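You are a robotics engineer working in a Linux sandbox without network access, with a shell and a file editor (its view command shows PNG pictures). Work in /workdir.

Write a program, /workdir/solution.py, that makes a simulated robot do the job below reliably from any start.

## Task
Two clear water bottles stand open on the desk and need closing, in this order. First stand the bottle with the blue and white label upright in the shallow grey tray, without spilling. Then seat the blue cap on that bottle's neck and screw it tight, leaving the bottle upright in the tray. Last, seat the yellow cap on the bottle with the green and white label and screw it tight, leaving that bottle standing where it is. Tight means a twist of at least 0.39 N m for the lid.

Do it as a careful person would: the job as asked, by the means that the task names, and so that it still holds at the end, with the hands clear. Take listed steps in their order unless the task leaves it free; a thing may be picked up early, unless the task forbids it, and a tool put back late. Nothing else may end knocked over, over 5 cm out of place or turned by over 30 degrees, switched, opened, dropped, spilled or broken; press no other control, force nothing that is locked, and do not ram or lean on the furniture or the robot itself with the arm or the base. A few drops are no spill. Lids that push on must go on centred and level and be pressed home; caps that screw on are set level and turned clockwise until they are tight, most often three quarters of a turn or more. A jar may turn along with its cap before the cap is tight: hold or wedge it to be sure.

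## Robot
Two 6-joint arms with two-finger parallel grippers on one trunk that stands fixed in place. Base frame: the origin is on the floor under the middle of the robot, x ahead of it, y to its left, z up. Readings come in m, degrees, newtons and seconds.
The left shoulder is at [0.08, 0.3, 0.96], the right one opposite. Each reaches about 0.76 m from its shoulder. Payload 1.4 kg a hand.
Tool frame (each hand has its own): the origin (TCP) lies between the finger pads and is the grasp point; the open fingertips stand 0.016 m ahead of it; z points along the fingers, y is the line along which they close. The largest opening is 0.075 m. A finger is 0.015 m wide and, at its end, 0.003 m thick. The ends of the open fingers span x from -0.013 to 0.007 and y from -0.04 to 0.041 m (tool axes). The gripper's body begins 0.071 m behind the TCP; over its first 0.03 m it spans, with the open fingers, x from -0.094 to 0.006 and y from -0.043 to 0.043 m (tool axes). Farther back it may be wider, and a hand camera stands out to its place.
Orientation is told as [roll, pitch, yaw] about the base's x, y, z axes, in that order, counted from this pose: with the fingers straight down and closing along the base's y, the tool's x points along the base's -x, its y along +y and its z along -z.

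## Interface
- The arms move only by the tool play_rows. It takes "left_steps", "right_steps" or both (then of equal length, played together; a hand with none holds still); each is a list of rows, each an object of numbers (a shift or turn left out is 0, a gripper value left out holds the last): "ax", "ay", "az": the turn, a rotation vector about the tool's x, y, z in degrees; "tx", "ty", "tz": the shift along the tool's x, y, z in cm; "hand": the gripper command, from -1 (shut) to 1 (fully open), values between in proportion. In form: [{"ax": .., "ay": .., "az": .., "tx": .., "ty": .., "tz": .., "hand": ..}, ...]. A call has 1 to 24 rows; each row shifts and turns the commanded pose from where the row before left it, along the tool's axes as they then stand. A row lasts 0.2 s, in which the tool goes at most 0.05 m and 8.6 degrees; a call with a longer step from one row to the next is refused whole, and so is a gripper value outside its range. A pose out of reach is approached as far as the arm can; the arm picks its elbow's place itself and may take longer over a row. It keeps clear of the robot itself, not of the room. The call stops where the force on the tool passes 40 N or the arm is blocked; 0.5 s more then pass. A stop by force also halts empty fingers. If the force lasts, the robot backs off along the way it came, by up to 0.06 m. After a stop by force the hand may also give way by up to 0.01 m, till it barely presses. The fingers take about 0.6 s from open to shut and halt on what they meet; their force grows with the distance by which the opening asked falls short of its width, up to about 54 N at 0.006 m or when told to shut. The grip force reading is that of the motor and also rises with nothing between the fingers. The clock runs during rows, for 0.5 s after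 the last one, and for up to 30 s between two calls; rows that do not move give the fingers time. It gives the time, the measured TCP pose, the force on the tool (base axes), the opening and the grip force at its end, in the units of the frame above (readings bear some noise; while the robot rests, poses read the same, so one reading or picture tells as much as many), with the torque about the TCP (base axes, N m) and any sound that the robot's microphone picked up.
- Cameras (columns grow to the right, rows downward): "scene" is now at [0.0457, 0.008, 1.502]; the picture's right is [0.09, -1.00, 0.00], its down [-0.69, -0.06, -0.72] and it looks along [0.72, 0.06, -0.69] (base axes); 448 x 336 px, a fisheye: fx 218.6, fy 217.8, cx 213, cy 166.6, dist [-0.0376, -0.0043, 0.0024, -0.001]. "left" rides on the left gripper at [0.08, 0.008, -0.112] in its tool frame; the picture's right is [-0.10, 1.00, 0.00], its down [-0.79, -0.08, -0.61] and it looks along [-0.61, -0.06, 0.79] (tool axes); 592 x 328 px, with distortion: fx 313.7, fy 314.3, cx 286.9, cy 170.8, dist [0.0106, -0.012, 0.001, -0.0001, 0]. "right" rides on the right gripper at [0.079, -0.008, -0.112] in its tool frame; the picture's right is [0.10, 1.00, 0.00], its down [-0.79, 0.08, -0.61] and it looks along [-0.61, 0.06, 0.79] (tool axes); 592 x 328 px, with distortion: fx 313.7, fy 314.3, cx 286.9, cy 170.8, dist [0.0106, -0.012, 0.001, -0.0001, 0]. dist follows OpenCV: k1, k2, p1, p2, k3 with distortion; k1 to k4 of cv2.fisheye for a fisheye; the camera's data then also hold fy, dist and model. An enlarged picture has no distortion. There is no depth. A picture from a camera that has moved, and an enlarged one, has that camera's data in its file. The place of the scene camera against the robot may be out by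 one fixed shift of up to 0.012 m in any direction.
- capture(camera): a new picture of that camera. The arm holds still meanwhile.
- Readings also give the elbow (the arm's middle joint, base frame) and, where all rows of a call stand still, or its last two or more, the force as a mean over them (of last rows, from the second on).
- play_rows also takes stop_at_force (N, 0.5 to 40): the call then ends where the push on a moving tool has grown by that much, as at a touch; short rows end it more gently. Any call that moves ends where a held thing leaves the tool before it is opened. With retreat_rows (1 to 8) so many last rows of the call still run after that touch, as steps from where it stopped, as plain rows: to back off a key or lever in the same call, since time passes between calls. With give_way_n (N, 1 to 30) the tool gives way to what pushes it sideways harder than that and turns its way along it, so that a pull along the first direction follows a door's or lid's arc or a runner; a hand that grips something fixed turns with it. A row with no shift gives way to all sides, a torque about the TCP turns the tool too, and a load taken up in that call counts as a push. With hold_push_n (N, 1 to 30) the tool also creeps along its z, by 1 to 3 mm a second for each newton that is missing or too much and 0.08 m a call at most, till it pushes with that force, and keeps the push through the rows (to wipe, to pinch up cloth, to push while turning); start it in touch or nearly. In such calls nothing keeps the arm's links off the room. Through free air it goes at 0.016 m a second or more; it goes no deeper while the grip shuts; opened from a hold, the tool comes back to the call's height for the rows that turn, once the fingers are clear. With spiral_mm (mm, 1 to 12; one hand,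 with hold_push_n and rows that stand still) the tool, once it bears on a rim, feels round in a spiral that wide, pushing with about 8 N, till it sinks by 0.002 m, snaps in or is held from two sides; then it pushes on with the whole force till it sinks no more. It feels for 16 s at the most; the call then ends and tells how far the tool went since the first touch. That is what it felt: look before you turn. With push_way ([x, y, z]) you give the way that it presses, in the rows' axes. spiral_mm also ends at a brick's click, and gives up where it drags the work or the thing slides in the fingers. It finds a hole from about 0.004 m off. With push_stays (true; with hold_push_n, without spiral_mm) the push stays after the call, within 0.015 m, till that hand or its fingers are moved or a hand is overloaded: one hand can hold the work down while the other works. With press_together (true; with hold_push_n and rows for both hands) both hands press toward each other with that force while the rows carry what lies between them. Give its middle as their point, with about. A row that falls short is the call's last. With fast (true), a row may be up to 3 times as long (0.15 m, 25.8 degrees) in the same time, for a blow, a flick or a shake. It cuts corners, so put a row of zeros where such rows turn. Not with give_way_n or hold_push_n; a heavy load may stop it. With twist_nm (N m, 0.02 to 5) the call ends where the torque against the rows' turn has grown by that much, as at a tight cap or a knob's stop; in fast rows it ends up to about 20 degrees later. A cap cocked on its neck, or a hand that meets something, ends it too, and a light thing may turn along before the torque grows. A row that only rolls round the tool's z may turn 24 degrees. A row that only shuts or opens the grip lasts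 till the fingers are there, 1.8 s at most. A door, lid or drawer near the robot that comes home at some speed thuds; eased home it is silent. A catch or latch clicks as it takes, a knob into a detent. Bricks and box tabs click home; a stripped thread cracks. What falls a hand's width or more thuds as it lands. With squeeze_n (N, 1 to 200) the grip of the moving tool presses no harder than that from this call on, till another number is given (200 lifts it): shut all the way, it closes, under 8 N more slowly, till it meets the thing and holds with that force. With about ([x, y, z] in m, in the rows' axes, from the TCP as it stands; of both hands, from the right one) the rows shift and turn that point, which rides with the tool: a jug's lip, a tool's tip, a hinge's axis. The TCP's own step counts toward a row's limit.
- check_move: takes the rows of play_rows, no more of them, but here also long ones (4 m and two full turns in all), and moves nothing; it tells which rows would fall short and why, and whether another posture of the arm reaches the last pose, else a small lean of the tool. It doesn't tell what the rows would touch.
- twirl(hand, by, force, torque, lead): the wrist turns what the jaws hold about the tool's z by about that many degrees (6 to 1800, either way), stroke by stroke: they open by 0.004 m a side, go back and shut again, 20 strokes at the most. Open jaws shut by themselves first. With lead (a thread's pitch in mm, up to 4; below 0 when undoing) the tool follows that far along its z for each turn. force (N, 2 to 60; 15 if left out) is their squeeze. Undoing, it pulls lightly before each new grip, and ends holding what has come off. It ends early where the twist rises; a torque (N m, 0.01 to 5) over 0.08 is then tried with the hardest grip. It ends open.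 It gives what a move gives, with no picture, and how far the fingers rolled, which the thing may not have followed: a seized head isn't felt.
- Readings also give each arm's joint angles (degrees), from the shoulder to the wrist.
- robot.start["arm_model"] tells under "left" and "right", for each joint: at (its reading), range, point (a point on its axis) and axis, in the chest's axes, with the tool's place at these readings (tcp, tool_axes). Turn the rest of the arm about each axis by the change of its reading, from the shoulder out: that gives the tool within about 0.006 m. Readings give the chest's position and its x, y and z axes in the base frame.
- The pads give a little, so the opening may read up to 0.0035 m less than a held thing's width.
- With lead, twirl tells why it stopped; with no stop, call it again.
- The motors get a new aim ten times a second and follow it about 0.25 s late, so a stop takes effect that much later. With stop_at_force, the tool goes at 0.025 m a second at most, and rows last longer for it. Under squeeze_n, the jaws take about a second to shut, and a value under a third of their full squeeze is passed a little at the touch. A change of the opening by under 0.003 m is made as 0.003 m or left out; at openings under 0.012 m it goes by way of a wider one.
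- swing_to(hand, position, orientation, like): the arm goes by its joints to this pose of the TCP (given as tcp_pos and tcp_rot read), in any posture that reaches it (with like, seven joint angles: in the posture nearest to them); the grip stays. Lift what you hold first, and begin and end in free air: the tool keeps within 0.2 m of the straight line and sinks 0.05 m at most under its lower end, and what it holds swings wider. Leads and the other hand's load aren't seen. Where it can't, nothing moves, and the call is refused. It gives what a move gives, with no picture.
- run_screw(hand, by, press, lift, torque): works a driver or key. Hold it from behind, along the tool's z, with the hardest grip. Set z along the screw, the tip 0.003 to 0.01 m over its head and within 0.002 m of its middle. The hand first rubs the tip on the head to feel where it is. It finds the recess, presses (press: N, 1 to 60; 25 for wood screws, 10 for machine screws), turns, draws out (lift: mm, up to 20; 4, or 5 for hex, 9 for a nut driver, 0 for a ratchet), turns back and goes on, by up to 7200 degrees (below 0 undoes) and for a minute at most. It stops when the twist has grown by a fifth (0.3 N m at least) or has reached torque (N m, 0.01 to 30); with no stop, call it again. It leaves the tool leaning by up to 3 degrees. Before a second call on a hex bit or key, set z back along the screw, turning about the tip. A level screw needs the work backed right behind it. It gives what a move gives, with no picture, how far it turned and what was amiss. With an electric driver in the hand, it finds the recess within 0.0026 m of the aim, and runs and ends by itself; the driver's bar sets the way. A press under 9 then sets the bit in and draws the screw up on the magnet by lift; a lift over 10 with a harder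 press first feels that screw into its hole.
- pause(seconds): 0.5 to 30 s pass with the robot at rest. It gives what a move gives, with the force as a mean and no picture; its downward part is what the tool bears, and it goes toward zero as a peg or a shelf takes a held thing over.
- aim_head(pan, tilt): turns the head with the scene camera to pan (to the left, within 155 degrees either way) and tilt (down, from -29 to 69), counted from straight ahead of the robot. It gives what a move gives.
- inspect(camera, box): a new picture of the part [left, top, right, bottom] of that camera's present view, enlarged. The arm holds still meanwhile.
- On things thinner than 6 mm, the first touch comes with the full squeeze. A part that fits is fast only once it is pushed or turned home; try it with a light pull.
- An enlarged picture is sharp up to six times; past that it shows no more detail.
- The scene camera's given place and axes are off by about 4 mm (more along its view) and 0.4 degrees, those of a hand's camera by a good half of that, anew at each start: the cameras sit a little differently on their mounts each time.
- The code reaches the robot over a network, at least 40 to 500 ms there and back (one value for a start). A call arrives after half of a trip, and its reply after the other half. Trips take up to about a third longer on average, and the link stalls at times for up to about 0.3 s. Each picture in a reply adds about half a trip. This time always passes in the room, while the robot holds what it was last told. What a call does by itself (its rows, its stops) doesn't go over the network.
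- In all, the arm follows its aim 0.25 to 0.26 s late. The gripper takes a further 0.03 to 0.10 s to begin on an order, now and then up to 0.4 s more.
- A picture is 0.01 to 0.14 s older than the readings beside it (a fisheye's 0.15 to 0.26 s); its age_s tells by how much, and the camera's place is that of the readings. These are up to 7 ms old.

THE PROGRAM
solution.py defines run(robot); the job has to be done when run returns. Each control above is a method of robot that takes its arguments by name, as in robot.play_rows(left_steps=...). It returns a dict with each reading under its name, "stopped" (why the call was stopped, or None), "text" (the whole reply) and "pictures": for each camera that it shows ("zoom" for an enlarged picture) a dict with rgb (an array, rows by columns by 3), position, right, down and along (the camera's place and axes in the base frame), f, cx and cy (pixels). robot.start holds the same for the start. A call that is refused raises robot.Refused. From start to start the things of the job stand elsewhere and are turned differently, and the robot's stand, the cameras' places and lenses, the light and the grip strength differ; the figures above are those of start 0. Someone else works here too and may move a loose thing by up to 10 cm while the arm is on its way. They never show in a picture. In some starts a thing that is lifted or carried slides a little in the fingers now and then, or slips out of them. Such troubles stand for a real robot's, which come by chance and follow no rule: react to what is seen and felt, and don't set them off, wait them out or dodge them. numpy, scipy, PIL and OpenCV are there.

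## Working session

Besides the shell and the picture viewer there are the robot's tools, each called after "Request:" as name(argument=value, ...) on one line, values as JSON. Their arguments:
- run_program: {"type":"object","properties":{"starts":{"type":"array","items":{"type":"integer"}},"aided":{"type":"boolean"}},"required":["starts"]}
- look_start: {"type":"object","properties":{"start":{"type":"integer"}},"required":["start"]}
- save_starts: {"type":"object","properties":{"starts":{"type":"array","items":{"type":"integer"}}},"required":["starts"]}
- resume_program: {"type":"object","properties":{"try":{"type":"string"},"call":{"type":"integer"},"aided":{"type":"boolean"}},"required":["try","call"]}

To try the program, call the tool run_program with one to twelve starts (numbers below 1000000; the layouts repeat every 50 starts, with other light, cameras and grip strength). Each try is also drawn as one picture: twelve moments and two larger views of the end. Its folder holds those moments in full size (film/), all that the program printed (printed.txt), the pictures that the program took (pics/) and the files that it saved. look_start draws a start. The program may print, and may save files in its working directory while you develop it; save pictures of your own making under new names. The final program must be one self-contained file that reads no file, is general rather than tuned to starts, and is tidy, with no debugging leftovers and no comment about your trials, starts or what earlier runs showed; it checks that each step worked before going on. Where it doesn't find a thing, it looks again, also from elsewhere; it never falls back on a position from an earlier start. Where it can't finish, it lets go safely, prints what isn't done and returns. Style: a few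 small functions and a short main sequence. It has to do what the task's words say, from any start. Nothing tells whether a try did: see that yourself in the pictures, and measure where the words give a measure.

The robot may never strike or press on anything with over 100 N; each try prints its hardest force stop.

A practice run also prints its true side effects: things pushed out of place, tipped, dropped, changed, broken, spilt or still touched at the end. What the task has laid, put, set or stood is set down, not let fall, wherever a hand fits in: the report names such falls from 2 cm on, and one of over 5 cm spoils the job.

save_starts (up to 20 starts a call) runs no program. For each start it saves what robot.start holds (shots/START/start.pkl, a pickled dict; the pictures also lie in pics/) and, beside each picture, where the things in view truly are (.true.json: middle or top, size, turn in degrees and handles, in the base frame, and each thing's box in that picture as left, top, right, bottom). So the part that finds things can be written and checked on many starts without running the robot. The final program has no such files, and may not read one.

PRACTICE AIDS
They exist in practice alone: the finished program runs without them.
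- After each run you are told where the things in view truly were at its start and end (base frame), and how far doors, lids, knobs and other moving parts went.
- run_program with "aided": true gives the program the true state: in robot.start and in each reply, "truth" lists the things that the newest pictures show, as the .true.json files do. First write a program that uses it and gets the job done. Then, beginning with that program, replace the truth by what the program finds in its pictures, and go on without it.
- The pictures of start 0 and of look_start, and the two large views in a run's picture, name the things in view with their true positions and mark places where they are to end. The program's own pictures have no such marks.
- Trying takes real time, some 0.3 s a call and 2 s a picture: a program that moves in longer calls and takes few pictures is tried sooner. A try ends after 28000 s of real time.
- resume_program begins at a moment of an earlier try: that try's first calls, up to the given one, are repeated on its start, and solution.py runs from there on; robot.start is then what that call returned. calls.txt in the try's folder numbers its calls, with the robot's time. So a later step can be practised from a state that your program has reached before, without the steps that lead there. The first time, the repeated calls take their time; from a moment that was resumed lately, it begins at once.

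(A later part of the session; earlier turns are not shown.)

```bash
cd /workdir; ls; ls src dev; wc -l src/*; cat mk.sh lg.sh; cat src/a_geom.py src/b_arm.py
```

```text
dev
lay.py
lg.sh
m.png
m1.png
mk.sh
pics
runs
shots
solution.py
src
src_old1
src_old2
src_old3
src_old4
start0
dev:
base.py
camx.py
chk_cam.py
e1.py
e2.py
e3.py
e4.py
e5.py
e6.py
ed.py
embed.py
f1.py
f2.py
hooks.py
kin.py
layouts.py
mont.py
p1.py
p2.py
p3.py
p4.py
p5.py
p6.py
pick.py
q1.py
s1.py
s10.py
s11.py
s2.py
s3.py
s4.py
s5.py
s6.py
s7.py
s8.py
s9.py
show.py
state.py
survey.py
t1.py
t2.py
t3.py
util.py
v0.py
v1.py
v10.py
v11.py
v12.py
v13.py
v14.py
v15.py
v16.py
v17.py
v18.py
v19.py
v2.py
v20.py
v21.py
v22.py
v3.py
v4.py
v5.py
v6.py
v7.py
v8.py
v9.py
x1.py
x2.py
x3.py
x4.py

src:
a_geom.py
b_arm.py
c_see.py
d_move.py
e_rig.py
f_find.py
g_bottle.py
h_cap.py
i_close.py
j_main.py
   68 src/a_geom.py
  129 src/b_arm.py
  173 src/c_see.py
  171 src/d_move.py
   54 src/e_rig.py
   93 src/f_find.py
  161 src/g_bottle.py
   96 src/h_cap.py
  158 src/i_close.py
   47 src/j_main.py
 1150 total
#!/bin/bash
cd /workdir; cat src/[a-z]_*.py dev/hooks.py "$@" > solution.py; python3 -c "import ast;ast.parse(open('solution.py').read())"
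#!/bin/bash
# usage: lg.sh run start [extra grep -v pattern]
grep -v "^    reach\|park miss${3:+\\|$3}" /workdir/runs/$1_start$2/log.txt | sed 's/ off \[.*//; s/; the commanded pose is now the measured one//; s/  */ /g; s/\[ /[/g' | cut -c1-175
"""Stands the blue bottle in the tray, then screws the caps onto the blue and the green bottle.

One hand steadies a bottle while the other, leaning outwards for reach, turns the cap about the
neck in short strokes. The scene camera finds the things; the hand cameras guide the last stretch.
"""
from contextlib import suppress
from functools import partial

import cv2
import numpy as np
from scipy.ndimage import map_coordinates
from scipy.spatial.transform import Rotation

UP = np.array([0.0, 0.0, 1.0])
FINGERS_DOWN = np.diag([-1.0, 1.0, -1.0])

# Sizes of the things (m); heights on a bottle count from its foot.
DESK = 0.76
BOTTLE_R, BOTTLE_H = 0.032, 0.213
LABEL_Z, LABEL_H, STRIPE = 0.0895, 0.0475, 0.0018
RING_Z, RING_H, RING_R, RING_TOP_R = 0.2015, 0.0037, 0.015, 0.0137
CAP_R, CAP_EDGE, CAP_H = 0.0152, 0.0008, 0.0124
TRAY_L, TRAY_W, TRAY_H, TRAY_FLOOR = 0.15, 0.08, 0.012, 0.003
CAP_OF = {'blue': 'blue', 'green': 'yellow'}  # by the colour of the label


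class Trouble(Exception):
    """A step did not work out."""


# ---------------------------------------------------------------- geometry

def turn(vector):
    return Rotation.from_rotvec(vector).as_matrix()


def turn_of(matrix):
    return Rotation.from_matrix(matrix).as_rotvec()


def unit(v):
    return v / np.linalg.norm(v, axis=-1, keepdims=True)


def tool_axes(heading, lean):
    """Axes of a hand whose fingers lean from straight down towards a heading (degrees)."""
    return Rotation.from_euler('ZY', [heading, -lean], degrees=True).as_matrix() @ FINGERS_DOWN


def level(heading):
    return np.array([np.cos(np.radians(heading)), np.sin(np.radians(heading)), 0.0])


def between(a, b, step=0.02, angle=5.0):
    """Poses along the straight way from pose a to pose b, without a."""
    spin = turn_of(b[1] @ a[1].T)
    n = int(max(np.linalg.norm(b[0] - a[0]) / step, np.degrees(np.linalg.norm(spin)) / angle)) + 1
    return [(a[0] + (b[0] - a[0]) * k / n, turn(spin * k / n) @ a[1]) for k in range(1, n + 1)]


def swung(pose, centre, degrees):
    """The pose turned about the upright line through centre."""
    spin = turn(np.radians(degrees) * UP)
    return centre + spin @ (pose[0] - centre), spin @ pose[1]


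def shifted(pose, shift):
    return pose[0] + shift, pose[1]


# ---------------------------------------------------------------- arm model

BASE = {'left': np.array([0.06, 0.3, 0.96]), 'right': np.array([0.06, -0.3, 0.96])}
OTHER = {'left': 'right', 'right': 'left'}
SHOULDER, UPPER, FORE, FORE_BEND, WRIST, HAND, CRANK = 0.02, 0.264, 0.2523, 13.76, 0.0737, 0.167, 0.043
LOWEST = np.array([-100.0, -80.0, FORE_BEND, -88.0, -88.0, -118.0])
HIGHEST = np.array([100.0, 118.0, 165.0, 88.0, 88.0, 118.0])
# Balls (x, y, z, radius in the tool frame) that cover the hand with its camera, and one shut finger.
HAND_BALLS = np.array([(-0.043, 0, z, 0.036) for z in (-0.167, -0.135, -0.105)]
                      + [(x, y, -0.084, 0.021) for x in (-0.076, -0.044, -0.012) for y in (-0.025, 0.025)]
                      + [(-0.088, 0, -0.115, 0.024), (0.012, 0, -0.12, 0.012), (0.045, 0, -0.12, 0.012),
                         (0.087, 0, -0.12, 0.02)])
FINGER_BALLS = np.array([(x, 0.025, -0.068, 0.017) for x in (-0.068, -0.04, -0.01)]
                        + [(-0.045, 0.012, -0.044, 0.016), (-0.014, 0.014, -0.042, 0.016),
                           (-0.015, 0.006, -0.018, 0.013), (-0.002, 0.002, 0.006, 0.008)])
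WIDE, NARROW = 0.075, 0.046  # openings for a bottle and for a cap
TIGHTEST = -0.005  # the least merit that will do, since the balls are a little larger than what they cover
BERTH = 0.1  # nearer to an obstacle than this, a way is worth a detour
LIFTS = np.array([(0, -shoulder, elbow, 0, 0, 0) for shoulder, elbow in
                  ((0, 0), (15, 0), (30, 0), (45, 0), (20, 20), (40, 20), (0, -20), (20, -20))])


def joints_for(side, poses):
    """Joint angles (heading, shoulder, elbow, wrist pitch, wrist yaw, roll) per pose; a straight elbow out of reach."""
    p, axes = np.array([a for a, _ in poses]), np.array([a for _, a in poses])
    wrist = p - HAND * axes[:, :, 2] - CRANK * axes[:, :, 0] - BASE[side]
    heading = np.arctan2(wrist[:, 1], wrist[:, 0])
    local = turn(-heading[:, None] * UP) @ axes
    pitch = np.arctan2(local[:, 0, 2], local[:, 2, 2]) % (2 * np.pi)
    yaw = np.arcsin(np.clip(local[:, 1, 2], -1, 1))
    rest = Rotation.from_euler('YX', np.c_[pitch, -yaw]).inv().as_matrix() @ local
    out = np.hypot(wrist[:, 0], wrist[:, 1]) - SHOULDER - WRIST * np.sin(pitch)
    high = wrist[:, 2] - WRIST * np.cos(pitch)
    cosine = (out ** 2 + high ** 2 - UPPER ** 2 - FORE ** 2) / (2 * UPPER * FORE)
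    bend = np.arccos(np.clip(cosine, -1, 1))
    shoulder = np.arctan2(out, high) - np.arctan2(FORE * np.sin(bend), UPPER + FORE * np.cos(bend))
    elbow = bend + np.radians(FORE_BEND)
    roll = np.arctan2(rest[:, 1, 0], rest[:, 0, 0])
    return np.degrees(np.c_[heading, shoulder, elbow, pitch - shoulder - elbow, yaw, roll])


def skeleton(side, joints):
    """Per row of joint angles: the points from shoulder to hand root, the wrist motor, and the tool's pose."""
    heading, shoulder, elbow, pitch, yaw, roll = np.radians(np.atleast_2d(joints)).T
    out = np.c_[np.cos(heading), np.sin(heading), 0 * heading]

    def link(angle):
        return np.sin(angle)[:, None] * out + np.cos(angle)[:, None] * UP

    total = shoulder + elbow + pitch
    links = [BASE[side] + SHOULDER * out, UPPER * link(shoulder),
             FORE * link(shoulder + elbow - np.radians(FORE_BEND)), WRIST * link(total)]
    points = np.cumsum(links, axis=0)
    axes = Rotation.from_euler('ZYX', np.c_[heading, total, -yaw]).as_matrix() @ turn(roll[:, None] * UP)
    motor = points[3] + 0.06 * link(total - np.pi / 2)
    return points, motor, points[3] + HAND * axes[:, :, 2] + CRANK * axes[:, :, 0], axes


def poses_of(side, joints):
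    return list(zip(*skeleton(side, joints)[2:]))


def arm_balls(side, joints, opening):
    """Balls (x, y, z, radius) that cover the arm, per row of joint angles."""
    points, motor, p, axes = skeleton(side, joints)
    links = [points[i] + t * (points[i + 1] - points[i]) for i in (0, 1) for t in (0.2, 0.4, 0.6, 0.8, 1)]
    finger = FINGER_BALLS + [0, opening / 2, 0, 0]
    shape = np.vstack([HAND_BALLS, finger, finger * [1, -1, 1, 1]])
    hand = p[:, None] + shape[:, :3] @ axes.transpose(0, 2, 1)
    centres = np.concatenate([np.stack(links + [motor], axis=1), hand], axis=1)
    radii = np.r_[np.full(len(links) + 1, 0.045), shape[:, 3]]
    return np.dstack([centres, np.broadcast_to(radii, centres.shape[:2])])


def bottle_balls(foot):
    shape = [(z, 0.034) for z in np.arange(0.02, 0.15, 0.025)] + [(0.175, 0.024), (0.2, 0.02)]
    return np.array([[*(foot + z * UP), r] for z, r in shape])


def gap(balls, obstacles):
    """Least distance between each row's balls and the obstacle balls."""
    d = np.linalg.norm(balls[:, :, None, :3] - obstacles[:, :3], axis=-1)
    return (d - balls[:, :, None, 3] - obstacles[:, 3]).min(axis=(1, 2))


def slack(joints):
    """Degrees left to the nearest joint limit, per row; those of the stretched elbow count for less."""
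    return np.minimum((joints - LOWEST) / [1, 1, 3.5, 1, 1, 1], HIGHEST - joints).min(axis=1)


def room(side, joints, opening, obstacles):
    """Clearance of the arm per row of joint angles; it shrinks fast where the bulky parts come near the desk."""
    balls = arm_balls(side, joints, opening)
    bulky = balls[:, balls[0, :, 3] > 0.015]
    height = (bulky[:, :, 2] - bulky[:, :, 3]).min(axis=1) - DESK
    return np.minimum(gap(balls, obstacles), 10 * (height - 0.012))


def bearing(side, point):
    return np.degrees(np.arctan2(*(point - BASE[side])[1::-1]))


def merit(side, poses, opening, obstacles):
    """How good a run of poses is: its clearance up to a comfortable one, less for nearness to joint limits."""
    joints = joints_for(side, poses)
    spare = slack(joints).min()
    return min(room(side, joints, opening, obstacles).min(), 0.04) - 0.002 * max(0.0, 12 - spare) - (spare < 1)


def joint_line(corners):
    rows = [np.linspace(a, b, int(np.max(np.abs(b - a) * [1.5, 1.5, 1.2, 1, 1, 1]) / 4.5) + 2)[1:]
            for a, b in zip(corners, corners[1:])]
    return np.vstack(rows)


def route(side, start, goal, opening, obstacles):
    """Joint angles from start to goal, with the arm lifted at either end as far as a wide berth is worth it."""
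    def cost(way):
        return np.sum(1 + (BERTH / (np.maximum(room(side, way, opening, obstacles), 0) + 0.01)) ** 3)

    way = min((joint_line(np.clip([start, start + first, goal + last, goal], LOWEST, HIGHEST))
               for first in LIFTS for last in LIFTS), key=cost)
    rooms = room(side, np.vstack([start, way]), opening, obstacles)
    log('  route', side, len(way), mm([rooms[0], rooms.min(), rooms[-1]]))
    if rooms.min() < min(0.02, rooms[0] - 0.005, rooms[-1] - 0.005):
        raise Trouble(f'the {side} arm has no clear way')
    return way
```

```bash
cd /workdir; cat src/c_see.py src/d_move.py
```

```text
# ---------------------------------------------------------------- seeing

COARSE, FINE = (0.003, 0.0015, 0.0008), (0.002, 0.001, 0.0004)
FINGER_INNER = [(0.004, 0.0373, 0.0135), (-0.005, 0.0374, 0.0135), (-0.023, 0.0367, -0.0145)]
FINGER_OUTER = [(0.008, 0.0403, 0.0085), (0.008, 0.0438, -0.0125), (0.008, 0.055, -0.0405)]


def camera_pose(picture):
    axes = np.array([picture[k] for k in ('right', 'down', 'along')], float).T
    return np.array(picture['position'], float), Rotation.from_matrix(axes).as_matrix()


class View:
    """An undistorted picture with its camera, as maps of how blue, yellow, green, white or dark grey it is."""

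    def __init__(self, picture):
        self.position, self.axes = camera_pose(picture)
        self.f, self.centre = picture['f'], np.array([picture['cx'], picture['cy']])
        r, g, b = cv2.split(cv2.GaussianBlur(picture['rgb'].astype(np.float32), (0, 0), 0.7))
        total = r + g + b + 80
        self.maps = {'blue': 5 * np.maximum(b - r, 0) / total,
                     'yellow': 5.5 * np.maximum(np.minimum(r, g) - b, 0) / total,
                     'green': 10 * np.maximum(g - np.maximum(r, b), 0) / total,
                     'white': 1.5 * np.log(np.minimum(np.minimum(r, g), b) + 30),
                     'grey': 8 * (b - r) / total - np.log(r + 30)}

    def pixels(self, points):
        p = (points - self.position) @ self.axes
        return self.centre + self.f * p[..., :2] / np.maximum(p[..., 2:], 1e-3)

    def sample(self, tone, points):
        return map_coordinates(self.maps[tone], np.moveaxis(self.pixels(points), -1, 0)[::-1], order=1, cval=np.nan)

    def facing(self, places, ups):
        """For each place, axes (rows) that point towards the camera, sideways and up."""
        side = unit(np.cross(ups, self.position - places))
        return np.stack([np.cross(side, ups), side, np.broadcast_to(ups, side.shape)], axis=1)

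    def match(self, shape, places, axes):
        """Per place and edge of the shape: how well the picture shows that edge there (-1 to 1)."""
        edges = [self.sample(tone, places[:, None] + a @ axes) - self.sample(tone, places[:, None] + b @ axes)
                 for tone, a, b in shape]
        return np.column_stack([np.tanh(np.nan_to_num(edge)).mean(axis=1) for edge in edges])

    def box(self, place, depth, across):
        """Half edges of a box that is so deep along the line of sight to a place, and so wide across it."""
        along = unit(place - self.position)
        side = unit(np.cross(along, UP))
        return np.array([depth * along, across * side, across * np.cross(along, side)])


# A shape is a list of edges (tone, points just inside, points just outside), `reach` off the true edge.
# Round shapes are told in the axes that face the camera.

def arc(radius, height, first=-65, last=65, count=12):
    a = np.radians(np.linspace(first, last, count))
    return np.c_[radius * np.cos(a), radius * np.sin(a), np.full(count, height)]


def flanks(radius, low, high):
    return np.vstack([arc(radius, z, -84, 84, 2) for z in np.linspace(low, high, 4)])


def cap_shape(tone, reach):
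    top, side, r = CAP_H / 2, CAP_H / 2 - 0.003, CAP_R - CAP_EDGE
    return [(tone, arc(r - reach, reach - top), arc(r + reach, -reach - top)),
            (tone, arc(r - reach, top - reach, 120, 240), arc(r + reach, top + reach, 120, 240)),
            (tone, flanks(CAP_R - reach, -side, side), flanks(CAP_R + reach, -side, side))]


def ring_shape(tone, reach):
    inward, top = min(reach, RING_H / 2), RING_H / 2
    return [(tone, arc(RING_R - inward / 2, inward - top), arc(RING_R + reach / 2, -reach - top)),
            (tone, arc(RING_TOP_R + inward / 2, top - inward), arc(RING_TOP_R - reach / 2, top + reach)),
            (tone, flanks(RING_R - inward, -top / 2, top / 2), flanks(RING_R + reach, -top / 2, top / 2))]


def label_shape(tone, reach, side=0):
    """The whole label, or only its left (-1) or right (1) half."""
    low, high = -LABEL_H / 2, LABEL_H / 2
    edges = [(tone, arc(BOTTLE_R, low + reach), arc(BOTTLE_R, low - reach)),
             ('white', arc(BOTTLE_R, high - reach), arc(BOTTLE_R, high + min(reach, STRIPE / 2))),
             ('white', flanks(BOTTLE_R - reach, -0.008, 0.012), flanks(BOTTLE_R + reach, -0.008, 0.012))]
    return [(colour, a[side * a[:, 1] >= 0], b[side * b[:, 1] >= 0]) for colour, a, b in edges]


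def bottle_shape(label, reach, side=0):
    """The label, which is its middle, and the ring below the neck."""
    rise = (RING_Z - LABEL_Z) * UP
    ring = ring_shape(CAP_OF[label], reach)
    return label_shape(label, reach, side) + [(tone, a + rise, b + rise) for tone, a, b in (ring[0], ring[2])]


def tray_shape(towards, reach):
    """The tray's outline: the foot of the walls that face the camera, and the top of the others."""
    edges = []
    for out, along in (([1, 0, 0], [0, 1, 0]), ([0, 1, 0], [1, 0, 0])):
        half = np.array([TRAY_L, TRAY_W, 0]) / 2
        for way in np.array([out, np.negative(out)]):
            line = way * half + np.linspace(-0.8, 0.8, 12)[:, None] * half * along
            line[:, 2] = 0 if towards @ way > 0 else TRAY_H
            edges.append(('grey', line - reach * way, line + reach * way))
    return edges


def finger_shape(reach):
    """The outline of the open fingers as the hand's camera sees it, in the tool frame."""
    edges = []
    for corners, out in ((FINGER_INNER, -1), (FINGER_OUTER, 1)):
        line = np.vstack([np.linspace(a, b, 6) for a, b in zip(corners, corners[1:])])
        off = np.array([0, out * reach, 0])
        edges += [('white', (line + off) * [1, side, 1], (line - off) * [1, side, 1]) for side in (-1, 1)]
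    return edges


# Per kind of round thing: its shape, the radius that a picture of it takes in, and how finely it is fitted.
KINDS = {'cap': (cap_shape, 0.022, FINE), 'ring': (ring_shape, 0.022, FINE),
         'bottle': (bottle_shape, 0.1, COARSE)}


def support(edges):
    """One score per row of edge qualities, which prefers all edges fairly seen to a few well seen."""
    return np.sqrt(np.maximum(edges + 0.03, 0)).mean(axis=1)


def evolve(score, size, reaches, count=120):
    """The point of the cube ±1 that scores best, by differential evolution with ever finer edges."""
    rng = np.random.default_rng(0)
    crowd = rng.uniform(-1, 1, (6000, size))
    crowd = crowd[np.argsort(-score(crowd, reaches[0]))[:count]]
    for reach, rounds in zip(reaches, (8, 15, 60)):
        scores = score(crowd, reach)
        for _ in range(rounds):
            lead = crowd[rng.choice(np.argsort(-scores)[:count // 6], count)]
            a, b = crowd[rng.integers(count, size=(2, count))]
            young = np.clip(crowd + rng.uniform(0.3, 0.9, (count, 1)) * (lead - crowd + a - b), -1, 1)
            trial = score(young, reach)
            crowd[trial > scores] = young[trial > scores]
            scores = np.maximum(trial, scores)
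    return crowd[np.argmax(scores)]


def fit(view, shape, place, box, tilt, reaches):
    """Middle, axis and edge qualities of a round shape within a box round a place, tilted by up to `tilt`."""
    def poses(x):
        places = place + x[:, :3] @ box
        return places, view.facing(places, unit(UP + np.radians(tilt) * x[:, 3:] @ np.eye(3)[:2]))

    best = poses(evolve(lambda x, reach: support(view.match(shape(reach), *poses(x))), 5, reaches)[None])
    return best[0][0], best[1][0, 2], view.match(shape(reaches[-1]), *best)[0]


def fit_tray(view, place, spread):
    """Middle, lengthwise direction and edge qualities of the tray near a place."""
    def poses(x):
        return place + x * [spread, spread, 0], turn(-0.6 * x[:, 2:] * UP)

    shape = partial(tray_shape, view.position - place)
    best = poses(evolve(lambda x, reach: view.match(shape(reach), *poses(x)).mean(axis=1), 3, COARSE)[None])
    return best[0][0], best[1][0, 0], view.match(shape(COARSE[0]), *best)[0]


def mount_error(view, pose):
    """How far a hand's camera truly sits from its given place (tool frame), by where it shows the open fingers."""
    def quality(x, reach):
        return view.match(finger_shape(reach), pose[0] - x @ box, pose[1].T).mean(axis=1)

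    box = view.box(pose[0], 0.014, 0.008)
    best = evolve(quality, 3, FINE)
    log('mount', mm(best @ box @ pose[1]), quality(best[None], FINE[-1]).round(2))
    return best @ box @ pose[1] * (quality(best[None], FINE[-1]) > 0.2)


# ---------------------------------------------------------------- moving

PARK = np.array([12.0, -25.0, 110.0, 55.0, 0.0, 0.0])
STIFFNESS = np.array([80, 80, 100, 10, 10, 10]) / np.degrees(1) ** 2  # N m per square degree
FRICTION = np.array([0.15, 0.6, 0.4, 0.4, 0.3, 0.25])  # degrees by which each joint trails


def row(start, end):
    step = np.r_[100 * (end[0] - start[0]) @ start[1], np.degrees(turn_of(start[1].T @ end[1]))]
    return dict(zip(('tx', 'ty', 'tz', 'ax', 'ay', 'az'), step.tolist()))


class Arm:
    """One arm. Its command runs ahead of its aim by what friction and load take from the soft joints,
    and its camera tells how far the hand truly is from where it is read."""

    def __init__(self, rig, side):
        self.rig, self.side = rig, side
        self.settle()
        self.sense, self.trim = np.zeros(6), np.zeros(6)  # per joint: the way it last moved, its learnt lag
        self.offset, self.skew = np.zeros(3), np.eye(3)
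        self.cap_from = None  # the colour of the cap that it holds, the place it took it from and its lean there

    def settle(self):
        """Takes the measured pose for the commanded one, as the robot does at a stop."""
        self.command, self.target = self.reading, self.joints
        self.weight = 0.0  # borne by the hand (N); below zero it presses down

    def read(self, name):
        return self.rig.reply[f'{self.side}_{name}']

    @property
    def reading(self):
        axes = Rotation.from_euler('xyz', self.read('tcp_rot'), degrees=True).as_matrix() @ FINGERS_DOWN
        return np.array(self.read('tcp_pos')), axes

    @property
    def joints(self):
        return joints_for(self.side, [self.reading])[0]

    @property
    def pose(self):
        return self.corrected(self.reading)

    @property
    def aim(self):
        return self.corrected(poses_of(self.side, self.target)[0])

    def corrected(self, pose):
        return pose[0] + self.offset, pose[1] @ self.skew

    def point(self, held):
        return self.pose[0] + self.pose[1] @ held

    def in_hand(self, point):
        return (point - self.pose[0]) @ self.pose[1]

    def joints_at(self, poses):
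        return joints_for(self.side, [(p - self.offset, axes @ self.skew.T) for p, axes in poses])

    def send(self, rows, **options):
        self.rig.reply = self.rig.robot.play_rows(**{f'{self.side}_steps': rows}, **options)
        return self.rig.reply['stopped']

    def lead(self, joints, weight):
        """Makes these joint angles the target, and gives those that have to be commanded for it."""
        self.sense = np.clip(self.sense + (joints - self.target) / 0.2, -1, 1)
        self.target, self.weight = joints, weight
        heights = skeleton(self.side, joints + np.vstack([np.zeros(6), np.eye(6)]))[2][:, 2]
        sag = weight * (heights[1:] - heights[0]) / STIFFNESS
        return joints + self.trim + sag + self.sense * FRICTION * (1 + abs(weight) / 12)

    def play(self, joints, weight=None, **options):
        """Moves through rows of joint angles while the load changes to `weight`; says if the twist ended it."""
        weights = np.linspace(self.weight, self.weight if weight is None else weight, len(joints) + 1)[1:]
        way = poses_of(self.side, [self.lead(*pair) for pair in zip(joints, weights)])
        way = [pose for a, b in zip([self.command] + way, way) for pose in between(a, b, 0.04, 8)]
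        for first in range(0, len(way), 24):
            part = way[first:first + 24]
            stopped = self.send([row(a, b) for a, b in zip([self.command] + part, part)], **options)
            if stopped:
                for arm in self.rig.arms.values():
                    arm.settle()
                if 'torque grew' in stopped:
                    return True
                raise Trouble(f'the {self.side} arm was {stopped.split(";")[0]}')
            self.command = part[-1]
        return False

    def go(self, pose, step=0.015):
        self.play(self.joints_at(between(self.aim, pose, step)))

    def shift(self, shift, step=0.015):
        self.go(shifted(self.aim, shift), step)

    def bear(self, weight):
        self.play([self.target] * 6, weight)

    def reach(self, pose, tolerance=0.001):
        """Goes to a pose nearby and trims the joints until the hand is on it."""
        self.go(pose)
        for _ in range(4):
            miss = self.target - self.joints
            log('    reach', mm(self.aim[0] - self.pose[0]), miss.round(1), 'trim', self.trim.round(1))
            if np.linalg.norm(self.aim[0] - self.pose[0]) < tolerance and np.abs(miss).max() < 700 * tolerance:
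                return
            self.sense = np.clip(self.sense + miss / 0.5, -1, 1)
            self.trim = np.clip(self.trim + 0.6 * miss, -2, 2)
            self.play([self.target])

    def land(self):
        """Lowers the hand until something holds it up."""
        for _ in range(10):
            self.shift(-0.004 * UP, 0.002)
            if self.pose[0][2] - self.aim[0][2] > 0.005:
                return
        raise Trouble(f'the {self.side} hand meets nothing')

    def travel(self, goal):
        """Goes to the goal joint angles by a way that keeps clear of the bottles and the other arm."""
        self.trim = np.zeros(6)
        obstacles = self.rig.obstacles(self.side) - [*self.offset, 0]
        self.play(route(self.side, self.target, goal, self.read('gripper_width'), obstacles))

    def park(self, joints=PARK):
        """Goes to joint angles that are told for the left arm, and drops what the camera had corrected."""
        goal = joints * ([1, 1, 1, 1, 1, 1] if self.side == 'left' else [-1, 1, 1, 1, -1, -1])
        if np.abs(goal - self.target).max() > 0.01:
            self.travel(goal)
            p, axes = self.command  # rows are relative, so each stop leaves an error; an absolute move ends it
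            angles = Rotation.from_matrix(axes @ FINGERS_DOWN).as_euler('xyz', degrees=True)
            with suppress(self.rig.robot.Refused):
                self.rig.reply = self.rig.robot.swing_to(hand=self.side, position=p.tolist(),
                                                         orientation=angles.tolist(), like=self.read('joint angles'))
            log('  park miss', (self.target - self.joints).round(1))
        self.offset, self.skew = np.zeros(3), np.eye(3)

    def grip(self, opening, **options):
        """Sets the fingers to an opening (m) and gives the width they reach."""
        self.send([{'hand': float(np.clip(2 * opening / WIDE - 1, -1, 1))}], **options)
        return self.read('gripper_width')

    def see(self, kind, tone, place, depth, across, tilt=4):
        """The middle and axis of a thing that should be near a place, as the hand's camera shows them."""
        shape, radius, reaches = KINDS[kind]
        view = self.rig.look(self.side, place, radius + across)
        middle, up, quality = fit(view, partial(shape, tone), place, view.box(place, depth, across), tilt, reaches)
        log(f'  see {kind} [{LAST["spy"].n}]', mm(middle - place), np.degrees(up[:2]).round(1), quality.round(2), 'tool', mm((middle - self.pose[0]) @ self.pose[1]), 'off', mm(self.offset), np.degrees(turn_of(self.skew)).round(1))
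        if quality.mean() < 0.2:
            raise Trouble(f'the {tone} {kind} is not where it was')
        return middle, up

    def align(self, kind, tone, place, doubt, tilt, trust):
        """Corrects the hand's pose until a thing shows at its place and, as far as its axis is trusted, upright."""
        middle, up = self.see(kind, tone, place, doubt, doubt, tilt)
        (p, axes), righting = self.pose, turn(trust * np.cross(up, UP))
        self.skew = self.skew @ axes.T @ righting @ axes
        self.offset = self.offset + place - p - righting @ (middle - p)
        return np.linalg.norm(middle - place)

    def home_in(self, kind, tone, place, far, near, trust):
        """Goes to a thing by a far and a near pose, and corrects the hand's pose from both."""
        self.travel(self.joints_at([far])[0])
        self.align(kind, tone, place, 0.035, 8, trust)
        for _ in range(4):
            self.reach(near, 0.0015)
            if self.align(kind, tone, place, 0.012, 4, 0.7 * trust) < 0.007:
                return
        raise Trouble(f'the {self.side} hand cannot make out the {tone} {kind}')
```

```bash
cd /workdir; cat src/e_rig.py src/f_find.py src/g_bottle.py
```

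```text
# ---------------------------------------------------------------- the robot and what it knows of the desk

class Rig:
    """The robot with its arms and cameras, where bottles and loose caps were last seen, and which caps are on."""

    def __init__(self, robot):
        self.robot, self.reply = robot, robot.start
        self.arms = {side: Arm(self, side) for side in BASE}
        self.lenses = dict(robot.start['pictures'])
        self.mounts = {}  # per hand: its camera's place and axes in the tool frame
        for side, arm in self.arms.items():
            view, (p, axes) = View(self.lenses[side]), arm.reading
            self.mounts[side] = (view.position - p) @ axes + mount_error(view, arm.reading), axes.T @ view.axes
        self.feet, self.caps, self.capped = {}, {}, set()

    def unfold(self):
        """Lifts both arms straight up, parks them and turns the head to the desk."""
        for arm in self.arms.values():
            arm.play(joint_line([arm.target, arm.target + [0, -35, 0, 0, 0, 0]]))
            arm.park()
        self.reply = self.robot.aim_head(pan=0, tilt=52)
        self.reply = self.robot.pause(seconds=1.5)
        self.lenses['scene'] = self.robot.capture(camera='scene')['pictures']['scene']
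        return True

    def bottles(self, but=None):
        return [bottle_balls(foot) for label, foot in self.feet.items() if label != but]

    def obstacles(self, side, but=None):
        other = self.arms[OTHER[side]]
        return np.vstack(self.bottles(but) + [arm_balls(other.side, other.joints, other.read('gripper_width'))[0]])

    def zoom(self, camera, pixel, half):
        size = np.array(self.lenses[camera]['rgb'].shape[1::-1])
        half = np.clip(half, 28, size.min() / 2)
        middle = np.clip(pixel + [self.lenses[camera]['cx'], self.lenses[camera]['cy']], half, size - half)
        box = np.r_[middle - half, middle + half].astype(int).tolist()
        return View(self.robot.inspect(camera=camera, box=box)['pictures']['zoom'])

    def look(self, camera, place, radius):
        """An enlarged picture of all that lies within a radius of a place."""
        f = self.lenses[camera]['f']
        if camera == 'scene':
            position, axes = camera_pose(self.lenses[camera])
            ray = (place - position) @ axes
            distance = np.linalg.norm(ray)
            return self.zoom(camera, f * np.arccos(ray[2] / distance) * unit(ray[:2]), f * radius / distance)
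        arm, (mount, axes) = self.arms[camera], self.mounts[camera]
        ray = (arm.in_hand(place) - mount) @ axes
        view = self.zoom(camera, f * ray[:2] / max(ray[2], 0.01), f * radius / np.linalg.norm(ray))
        view.position, view.axes = arm.point(mount), arm.pose[1] @ arm.reading[1].T @ view.axes
        return view


# ---------------------------------------------------------------- finding things

TILES = np.array([(0.5, y, DESK + 0.04) for y in (-0.3, 0.0, 0.3)])
LOOKOUTS = np.array([(5.0, -5.0, 95.0, 80.0, -25.0, 0.0), (-25.0, 5.0, 85.0, 80.0, 15.0, 0.0)])


def likely_places(views, shape, height, facing=True, count=3):
    """The few places, at a height over the desk, where the shape fits best."""
    grid = np.stack(np.meshgrid(np.arange(0.26, 0.78, 0.003), np.arange(-0.5, 0.5, 0.003), DESK + height), -1)
    grid = grid.reshape(-1, 3)
    scores = np.zeros(len(grid))
    for view in views:
        shown = np.all(np.abs(view.pixels(grid) / view.maps['blue'].shape[::-1] - 0.5) < 0.5, axis=1)
        edges = view.match(shape, grid[shown], view.facing(grid[shown], UP) if facing else np.eye(3))
        scores[shown] = np.maximum(scores[shown], edges.mean(axis=1) + edges.min(axis=1))
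    places = []
    for _ in range(count):
        places.append(grid[np.argmax(scores)])
        scores[np.linalg.norm(grid - places[-1], axis=1) < 0.03] = 0
    return places


def find_bottle(label, rig, camera, views):
    """The foot and the axis of a bottle, or None."""
    for place in likely_places(views, bottle_shape(label, 0.003), LABEL_Z):
        view = rig.look(camera, place + 0.03 * UP, 0.12)
        middle, up, quality = fit(view, partial(bottle_shape, label), place, np.diag([0.02, 0.02, 0]), 6, COARSE)
        log('  find', label, mm(middle), np.degrees(up[:2]).round(1), quality.round(2))
        if np.all(quality > [0.08, 0.15, -1, 0.35, -1]):
            return middle - LABEL_Z * UP, up
    return None


def find_cap(tone, rig, camera, views):
    """The middle of a cap that lies on the desk, or None."""
    for place in likely_places(views, cap_shape(tone, 0.003), CAP_H / 2):
        view = rig.look(camera, place, 0.05)
        middle, _, quality = fit(view, partial(cap_shape, tone), place, np.diag([0.012, 0.012, 0]), 0, COARSE)
        log('  find cap', tone, mm(middle), quality.round(2))
        if quality.min() > 0.15 and quality.mean() > 0.38:
            return middle
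    return None


def find_tray(rig, camera, views):
    """The middle of the tray and its lengthwise direction, or None."""
    for place in likely_places(views, tray_shape(np.array([-1, 1, 0]), 0.004), 0, facing=False):
        middle, along, quality = fit_tray(rig.look(camera, place, 0.11), place, 0.02)
        log('  find tray', mm(middle), along.round(3), quality.round(2))
        if np.all(np.sort(quality)[1:] > [0.3, 0.6, 0.6]):
            return middle, along
    return None


def overview(rig, camera='scene'):
    return [rig.look(camera, place, 0.24) for place in TILES]


def look_from(arm, lookout, finder):
    """Looks for a thing with a hand's camera, which takes its bearings from the nearest bottle."""
    arm.park(lookout)
    for label in sorted(arm.rig.feet, key=lambda name: np.linalg.norm(arm.rig.feet[name] - arm.pose[0]))[:1]:
        with suppress(Trouble):
            arm.align('bottle', label, arm.rig.feet[label] + LABEL_Z * UP, 0.045, 8, 1)
    found = finder(arm.rig, arm.side, overview(arm.rig, arm.side))
    arm.park()
    return found


def search(rig, views, name, finder):
    """What the finder finds in the head's pictures or, failing that, from the hands' lookouts."""
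    found = finder(rig, 'scene', views)
    for lookout in LOOKOUTS:
        for arm in rig.arms.values():
            if found is None:
                found = look_from(arm, lookout, finder)
    if found is None:
        raise Trouble(f'the {name} is not to be seen')
    return found


def survey(rig):
    """Pictures of the desk; notes where the bottles stand and where loose caps show."""
    views = overview(rig)
    rig.feet.clear()
    for label in CAP_OF:
        rig.feet[label], _ = search(rig, views, f'{label} bottle', partial(find_bottle, label))
        cap = None if label in rig.capped else find_cap(CAP_OF[label], rig, 'scene', views)
        if cap is not None:
            rig.caps[CAP_OF[label]] = cap
    return views


# ---------------------------------------------------------------- handling a bottle

HOLDS = [(75, 0.1), (80, 0.11), (85, 0.12), (90, 0.13)]  # lean of the hand and height of its grip
STANDOFF, CARRY_HEIGHT, BOTTLE_WEIGHT = 0.1, 0.024, 4.7
ASKANCE = 45  # degrees between hand and arm, which shorten the bottle's lever on the soft wrist
STRETCH = 4  # poses, a centimetre apart, between two looks at a carried bottle


def hold_pose(foot, heading, hold, back=0.0):
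    return foot + hold[1] * UP - back * level(heading), tool_axes(heading, hold[0])


def coming(foot, heading, hold):
    """The far, the near and the last pose on the way to a hold; only from low holds is the whole label in view."""
    return [hold_pose(foot, heading, HOLDS[0], STANDOFF), hold_pose(foot, heading, min(hold, HOLDS[1]), 0.055),
            hold_pose(foot, heading, hold)]


def hold_options(side, foot, hold, obstacles):
    """Merit and heading of the ways in which a hand can come to a bottle; the less awkward the better."""
    ahead = bearing(side, foot)
    return [(merit(side, coming(foot, ahead + off, hold), WIDE, obstacles)
             - 1e-4 * (abs(off) + 2 * (hold[0] - HOLDS[0][0])), ahead + off) for off in range(-70, 71, 5)]


def grip_bottle(arm, label, heading, hold):
    """Brings the open hand round a bottle, guided by its camera, and closes it."""
    foot = arm.rig.feet[label]
    far, near, last = coming(foot, heading, hold)
    arm.grip(WIDE)
    arm.home_in('bottle', label, foot + LABEL_Z * UP, far, near, 0.8)
    arm.reach(last, 0.0015)
    width = arm.grip(0, squeeze_n=45); log('  width', width, 'miss', mm(arm.aim[0] - arm.pose[0]))
    if not 0.052 < width < 0.068:
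        raise Trouble(f'the {arm.side} hand missed the {label} bottle')


def at_bottle(arm):
    """Whether the hand is down in the posture for holding a bottle."""
    return arm.aim[1][2, 2] > -0.4 and arm.aim[0][2] < DESK + BOTTLE_H


def release_bottle(arm):
    """Opens the hand and draws it back from the bottle."""
    arm.grip(WIDE)
    arm.play([arm.target], 0.0)
    p, axes = arm.aim
    heading = np.degrees(np.arctan2(axes[1, 2], axes[0, 2]))
    arm.go((p - STANDOFF * level(heading), tool_axes(heading, HOLDS[0][0])))


def carrying(start, goal, headings, hold, bulge):
    """Poses that carry a bottle from one foot place to another, on a way that bulges sideways."""
    side, stretches = np.cross(UP, unit(goal - start)), int(np.linalg.norm(goal - start) / (0.01 * STRETCH)) + 1
    return [hold_pose(start + t * (goal - start) + bulge * np.sin(np.pi * t) * side + CARRY_HEIGHT * UP,
                      headings[0] + t * (headings[1] - headings[0]), hold)
            for t in np.linspace(0, 1, stretches * STRETCH + 1)]


def plan_carry(rig, goal):
    """The arm, its heading at the blue bottle, its hold, and its way to the goal, where the head must see it."""
    foot, plans = rig.feet['blue'], []
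    sight = np.degrees(np.arctan2(goal[1], goal[0]))
    for side in BASE:
        obstacles = rig.obstacles(side, but='blue')
        for hold in HOLDS[:2]:
            take, first = max((score - 4e-4 * max(0, ASKANCE - abs(heading - bearing(side, foot))), heading)
                              for score, heading in hold_options(side, foot, hold, obstacles))
            put, last = max((score - 3e-4 * max(0, 75 - abs(heading - sight)), heading)
                            for score, heading in hold_options(side, goal, hold, obstacles))
            for bulge in (0, -0.06, 0.06, -0.12, 0.12):
                way = carrying(foot, goal, (first, last), hold, bulge)
                passing = min(np.linalg.norm((p - rig.feet['green'])[:2]) for p, _ in way) - 2 * BOTTLE_R
                scores = [take, put, min(passing, merit(side, way, WIDE, obstacles)) - 0.05 * abs(bulge)]
                plans.append((min(scores) + 0.1 * sum(scores), side, first, hold, way))
    score, side, heading, hold, way = max(plans, key=lambda plan: plan[0])
    log('carry plan', round(score, 4), side, heading - bearing(side, foot), hold, mm(way[len(way)//2][0] - (way[0][0] + way[-1][0]) / 2))
    if score < TIGHTEST:
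        raise Trouble('there is no room to carry the blue bottle')
    return rig.arms[side], heading, hold, way


def slide(arm, hold):
    """How far the carried bottle has slid down in the fingers, by its label; 0.03 where that or its weight is gone."""
    drops = np.linspace(-0.01, 0.03, 81)
    places = arm.pose[0] + (LABEL_Z - hold[1] - drops)[:, None] * UP
    view = arm.rig.look(arm.side, places[-1], 0.05)
    edge = view.match(label_shape('blue', 0.001)[:1], places, view.facing(places, UP))[:, 0]
    log('  slide', mm(drops[np.argmax(edge)]), edge.max().round(2), 'miss', mm(arm.aim[0] - arm.pose[0]), arm.read('gripper_width'))
    borne = arm.pose[0][2] - arm.aim[0][2] < 0.011
    return drops[np.argmax(edge)] if borne and edge.max() > 0.15 else drops[-1]


def set_down(arm, height):
    """Lowers the bottle until the hand is at this height over the desk, hands its weight over and lets go."""
    arm.shift((DESK + height - 0.002 - arm.aim[0][2]) * UP, 0.003)
    arm.bear(-0.5)
    arm.grip(WIDE)
    arm.bear(0)


def off_tray(tray, place):
    """How far a place lies outside the tray's edge."""
    middle, along = tray
    return max(abs((place - middle) @ along) - TRAY_L / 2, abs((place - middle) @ np.cross(UP, along)) - TRAY_W / 2)


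def carry(arm, hold, way, tray):
    """Carries the bottle in short stretches and gives how far it has slid; if far, it is set down off the tray."""
    off = np.array([off_tray(tray, p) for p, _ in way])
    clear = np.flatnonzero(off >= min(off.max(), BOTTLE_R + 0.015))
    for at in range(0, len(way), STRETCH):
        drop = slide(arm, hold)
        if drop > 0.012:
            nearest = clear[np.argmin(abs(clear - (at - STRETCH / 2)))]
            arm.go(shifted(way[nearest], (at not in clear) * drop * UP), 0.008)
            set_down(arm, hold[1] + drop)
            raise Trouble('the blue bottle slid in the fingers')
        arm.play(arm.joints_at([shifted(pose, drop * UP) for pose in way[at:at + STRETCH + 1]]))
    return drop


def centre_over_tray(arm, height, tray):
    """Moves the bottle, held at this height, until the head sees it upright over the tray; says if it does."""
    for _ in range(4):
        label = arm.pose[0] + (LABEL_Z - height) * UP
        view = arm.rig.look('scene', label - 0.02 * UP, 0.15)
        seen, _, edges = fit_tray(view, tray[0], 0.02)
        half = partial(bottle_shape, 'blue', side=view.facing(label[None], UP)[0, 1] @ arm.pose[1][:, 2])
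        middle, up, quality = fit(view, half, label, view.box(label, 0.002, 0.025), 7, COARSE)
        log('  over: tray', mm(seen - tray[0]), edges.round(2), 'bottle', mm(middle - label), np.degrees(up[:2]).round(1), quality.round(2)); peek2(arm.rig)
        if np.sort(edges)[2] < 0.5 or np.any(quality < [0.04, 0.08, -1, 0.4, -1]):
            return False
        miss = (seen - middle + LABEL_Z * up) * [1, 1, 0]
        if abs(miss @ np.cross(UP, tray[1])) < 0.003 and abs(miss @ tray[1]) < 0.015 and up[2] > 0.998:
            return True
        righting = turn(0.6 * np.cross(up, UP))
        arm.reach((arm.pose[0] + miss + height * (righting @ up - up), righting @ arm.pose[1]), 0.002)
    return False


def stand_in_tray(rig):
    """Stands the blue bottle in the tray, unless the head sees that it does so already."""
    views = survey(rig)
    tray = search(rig, views, 'tray', find_tray)
    log('  placed', mm(rig.feet['blue'] - tray[0])); peek2(rig)
    if off_tray(tray, rig.feet['blue']) < 0.006 - BOTTLE_R:
        return True
    arm, heading, hold, way = plan_carry(rig, tray[0])
    grip_bottle(arm, 'blue', heading, hold)
    arm.bear(BOTTLE_WEIGHT)
    arm.go(way[0], 0.003); peek2(rig, True)
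    drop = carry(arm, hold, way, tray)
    if not centre_over_tray(arm, hold[1] + drop, tray):
        set_down(arm, hold[1] + carry(arm, hold, way[::-1], tray))
        raise Trouble('the blue bottle and the tray are not where they should be')
    set_down(arm, hold[1] + drop + TRAY_FLOOR); peek2(rig, True)
    rig.feet['blue'] = tray[0]
    return False
```

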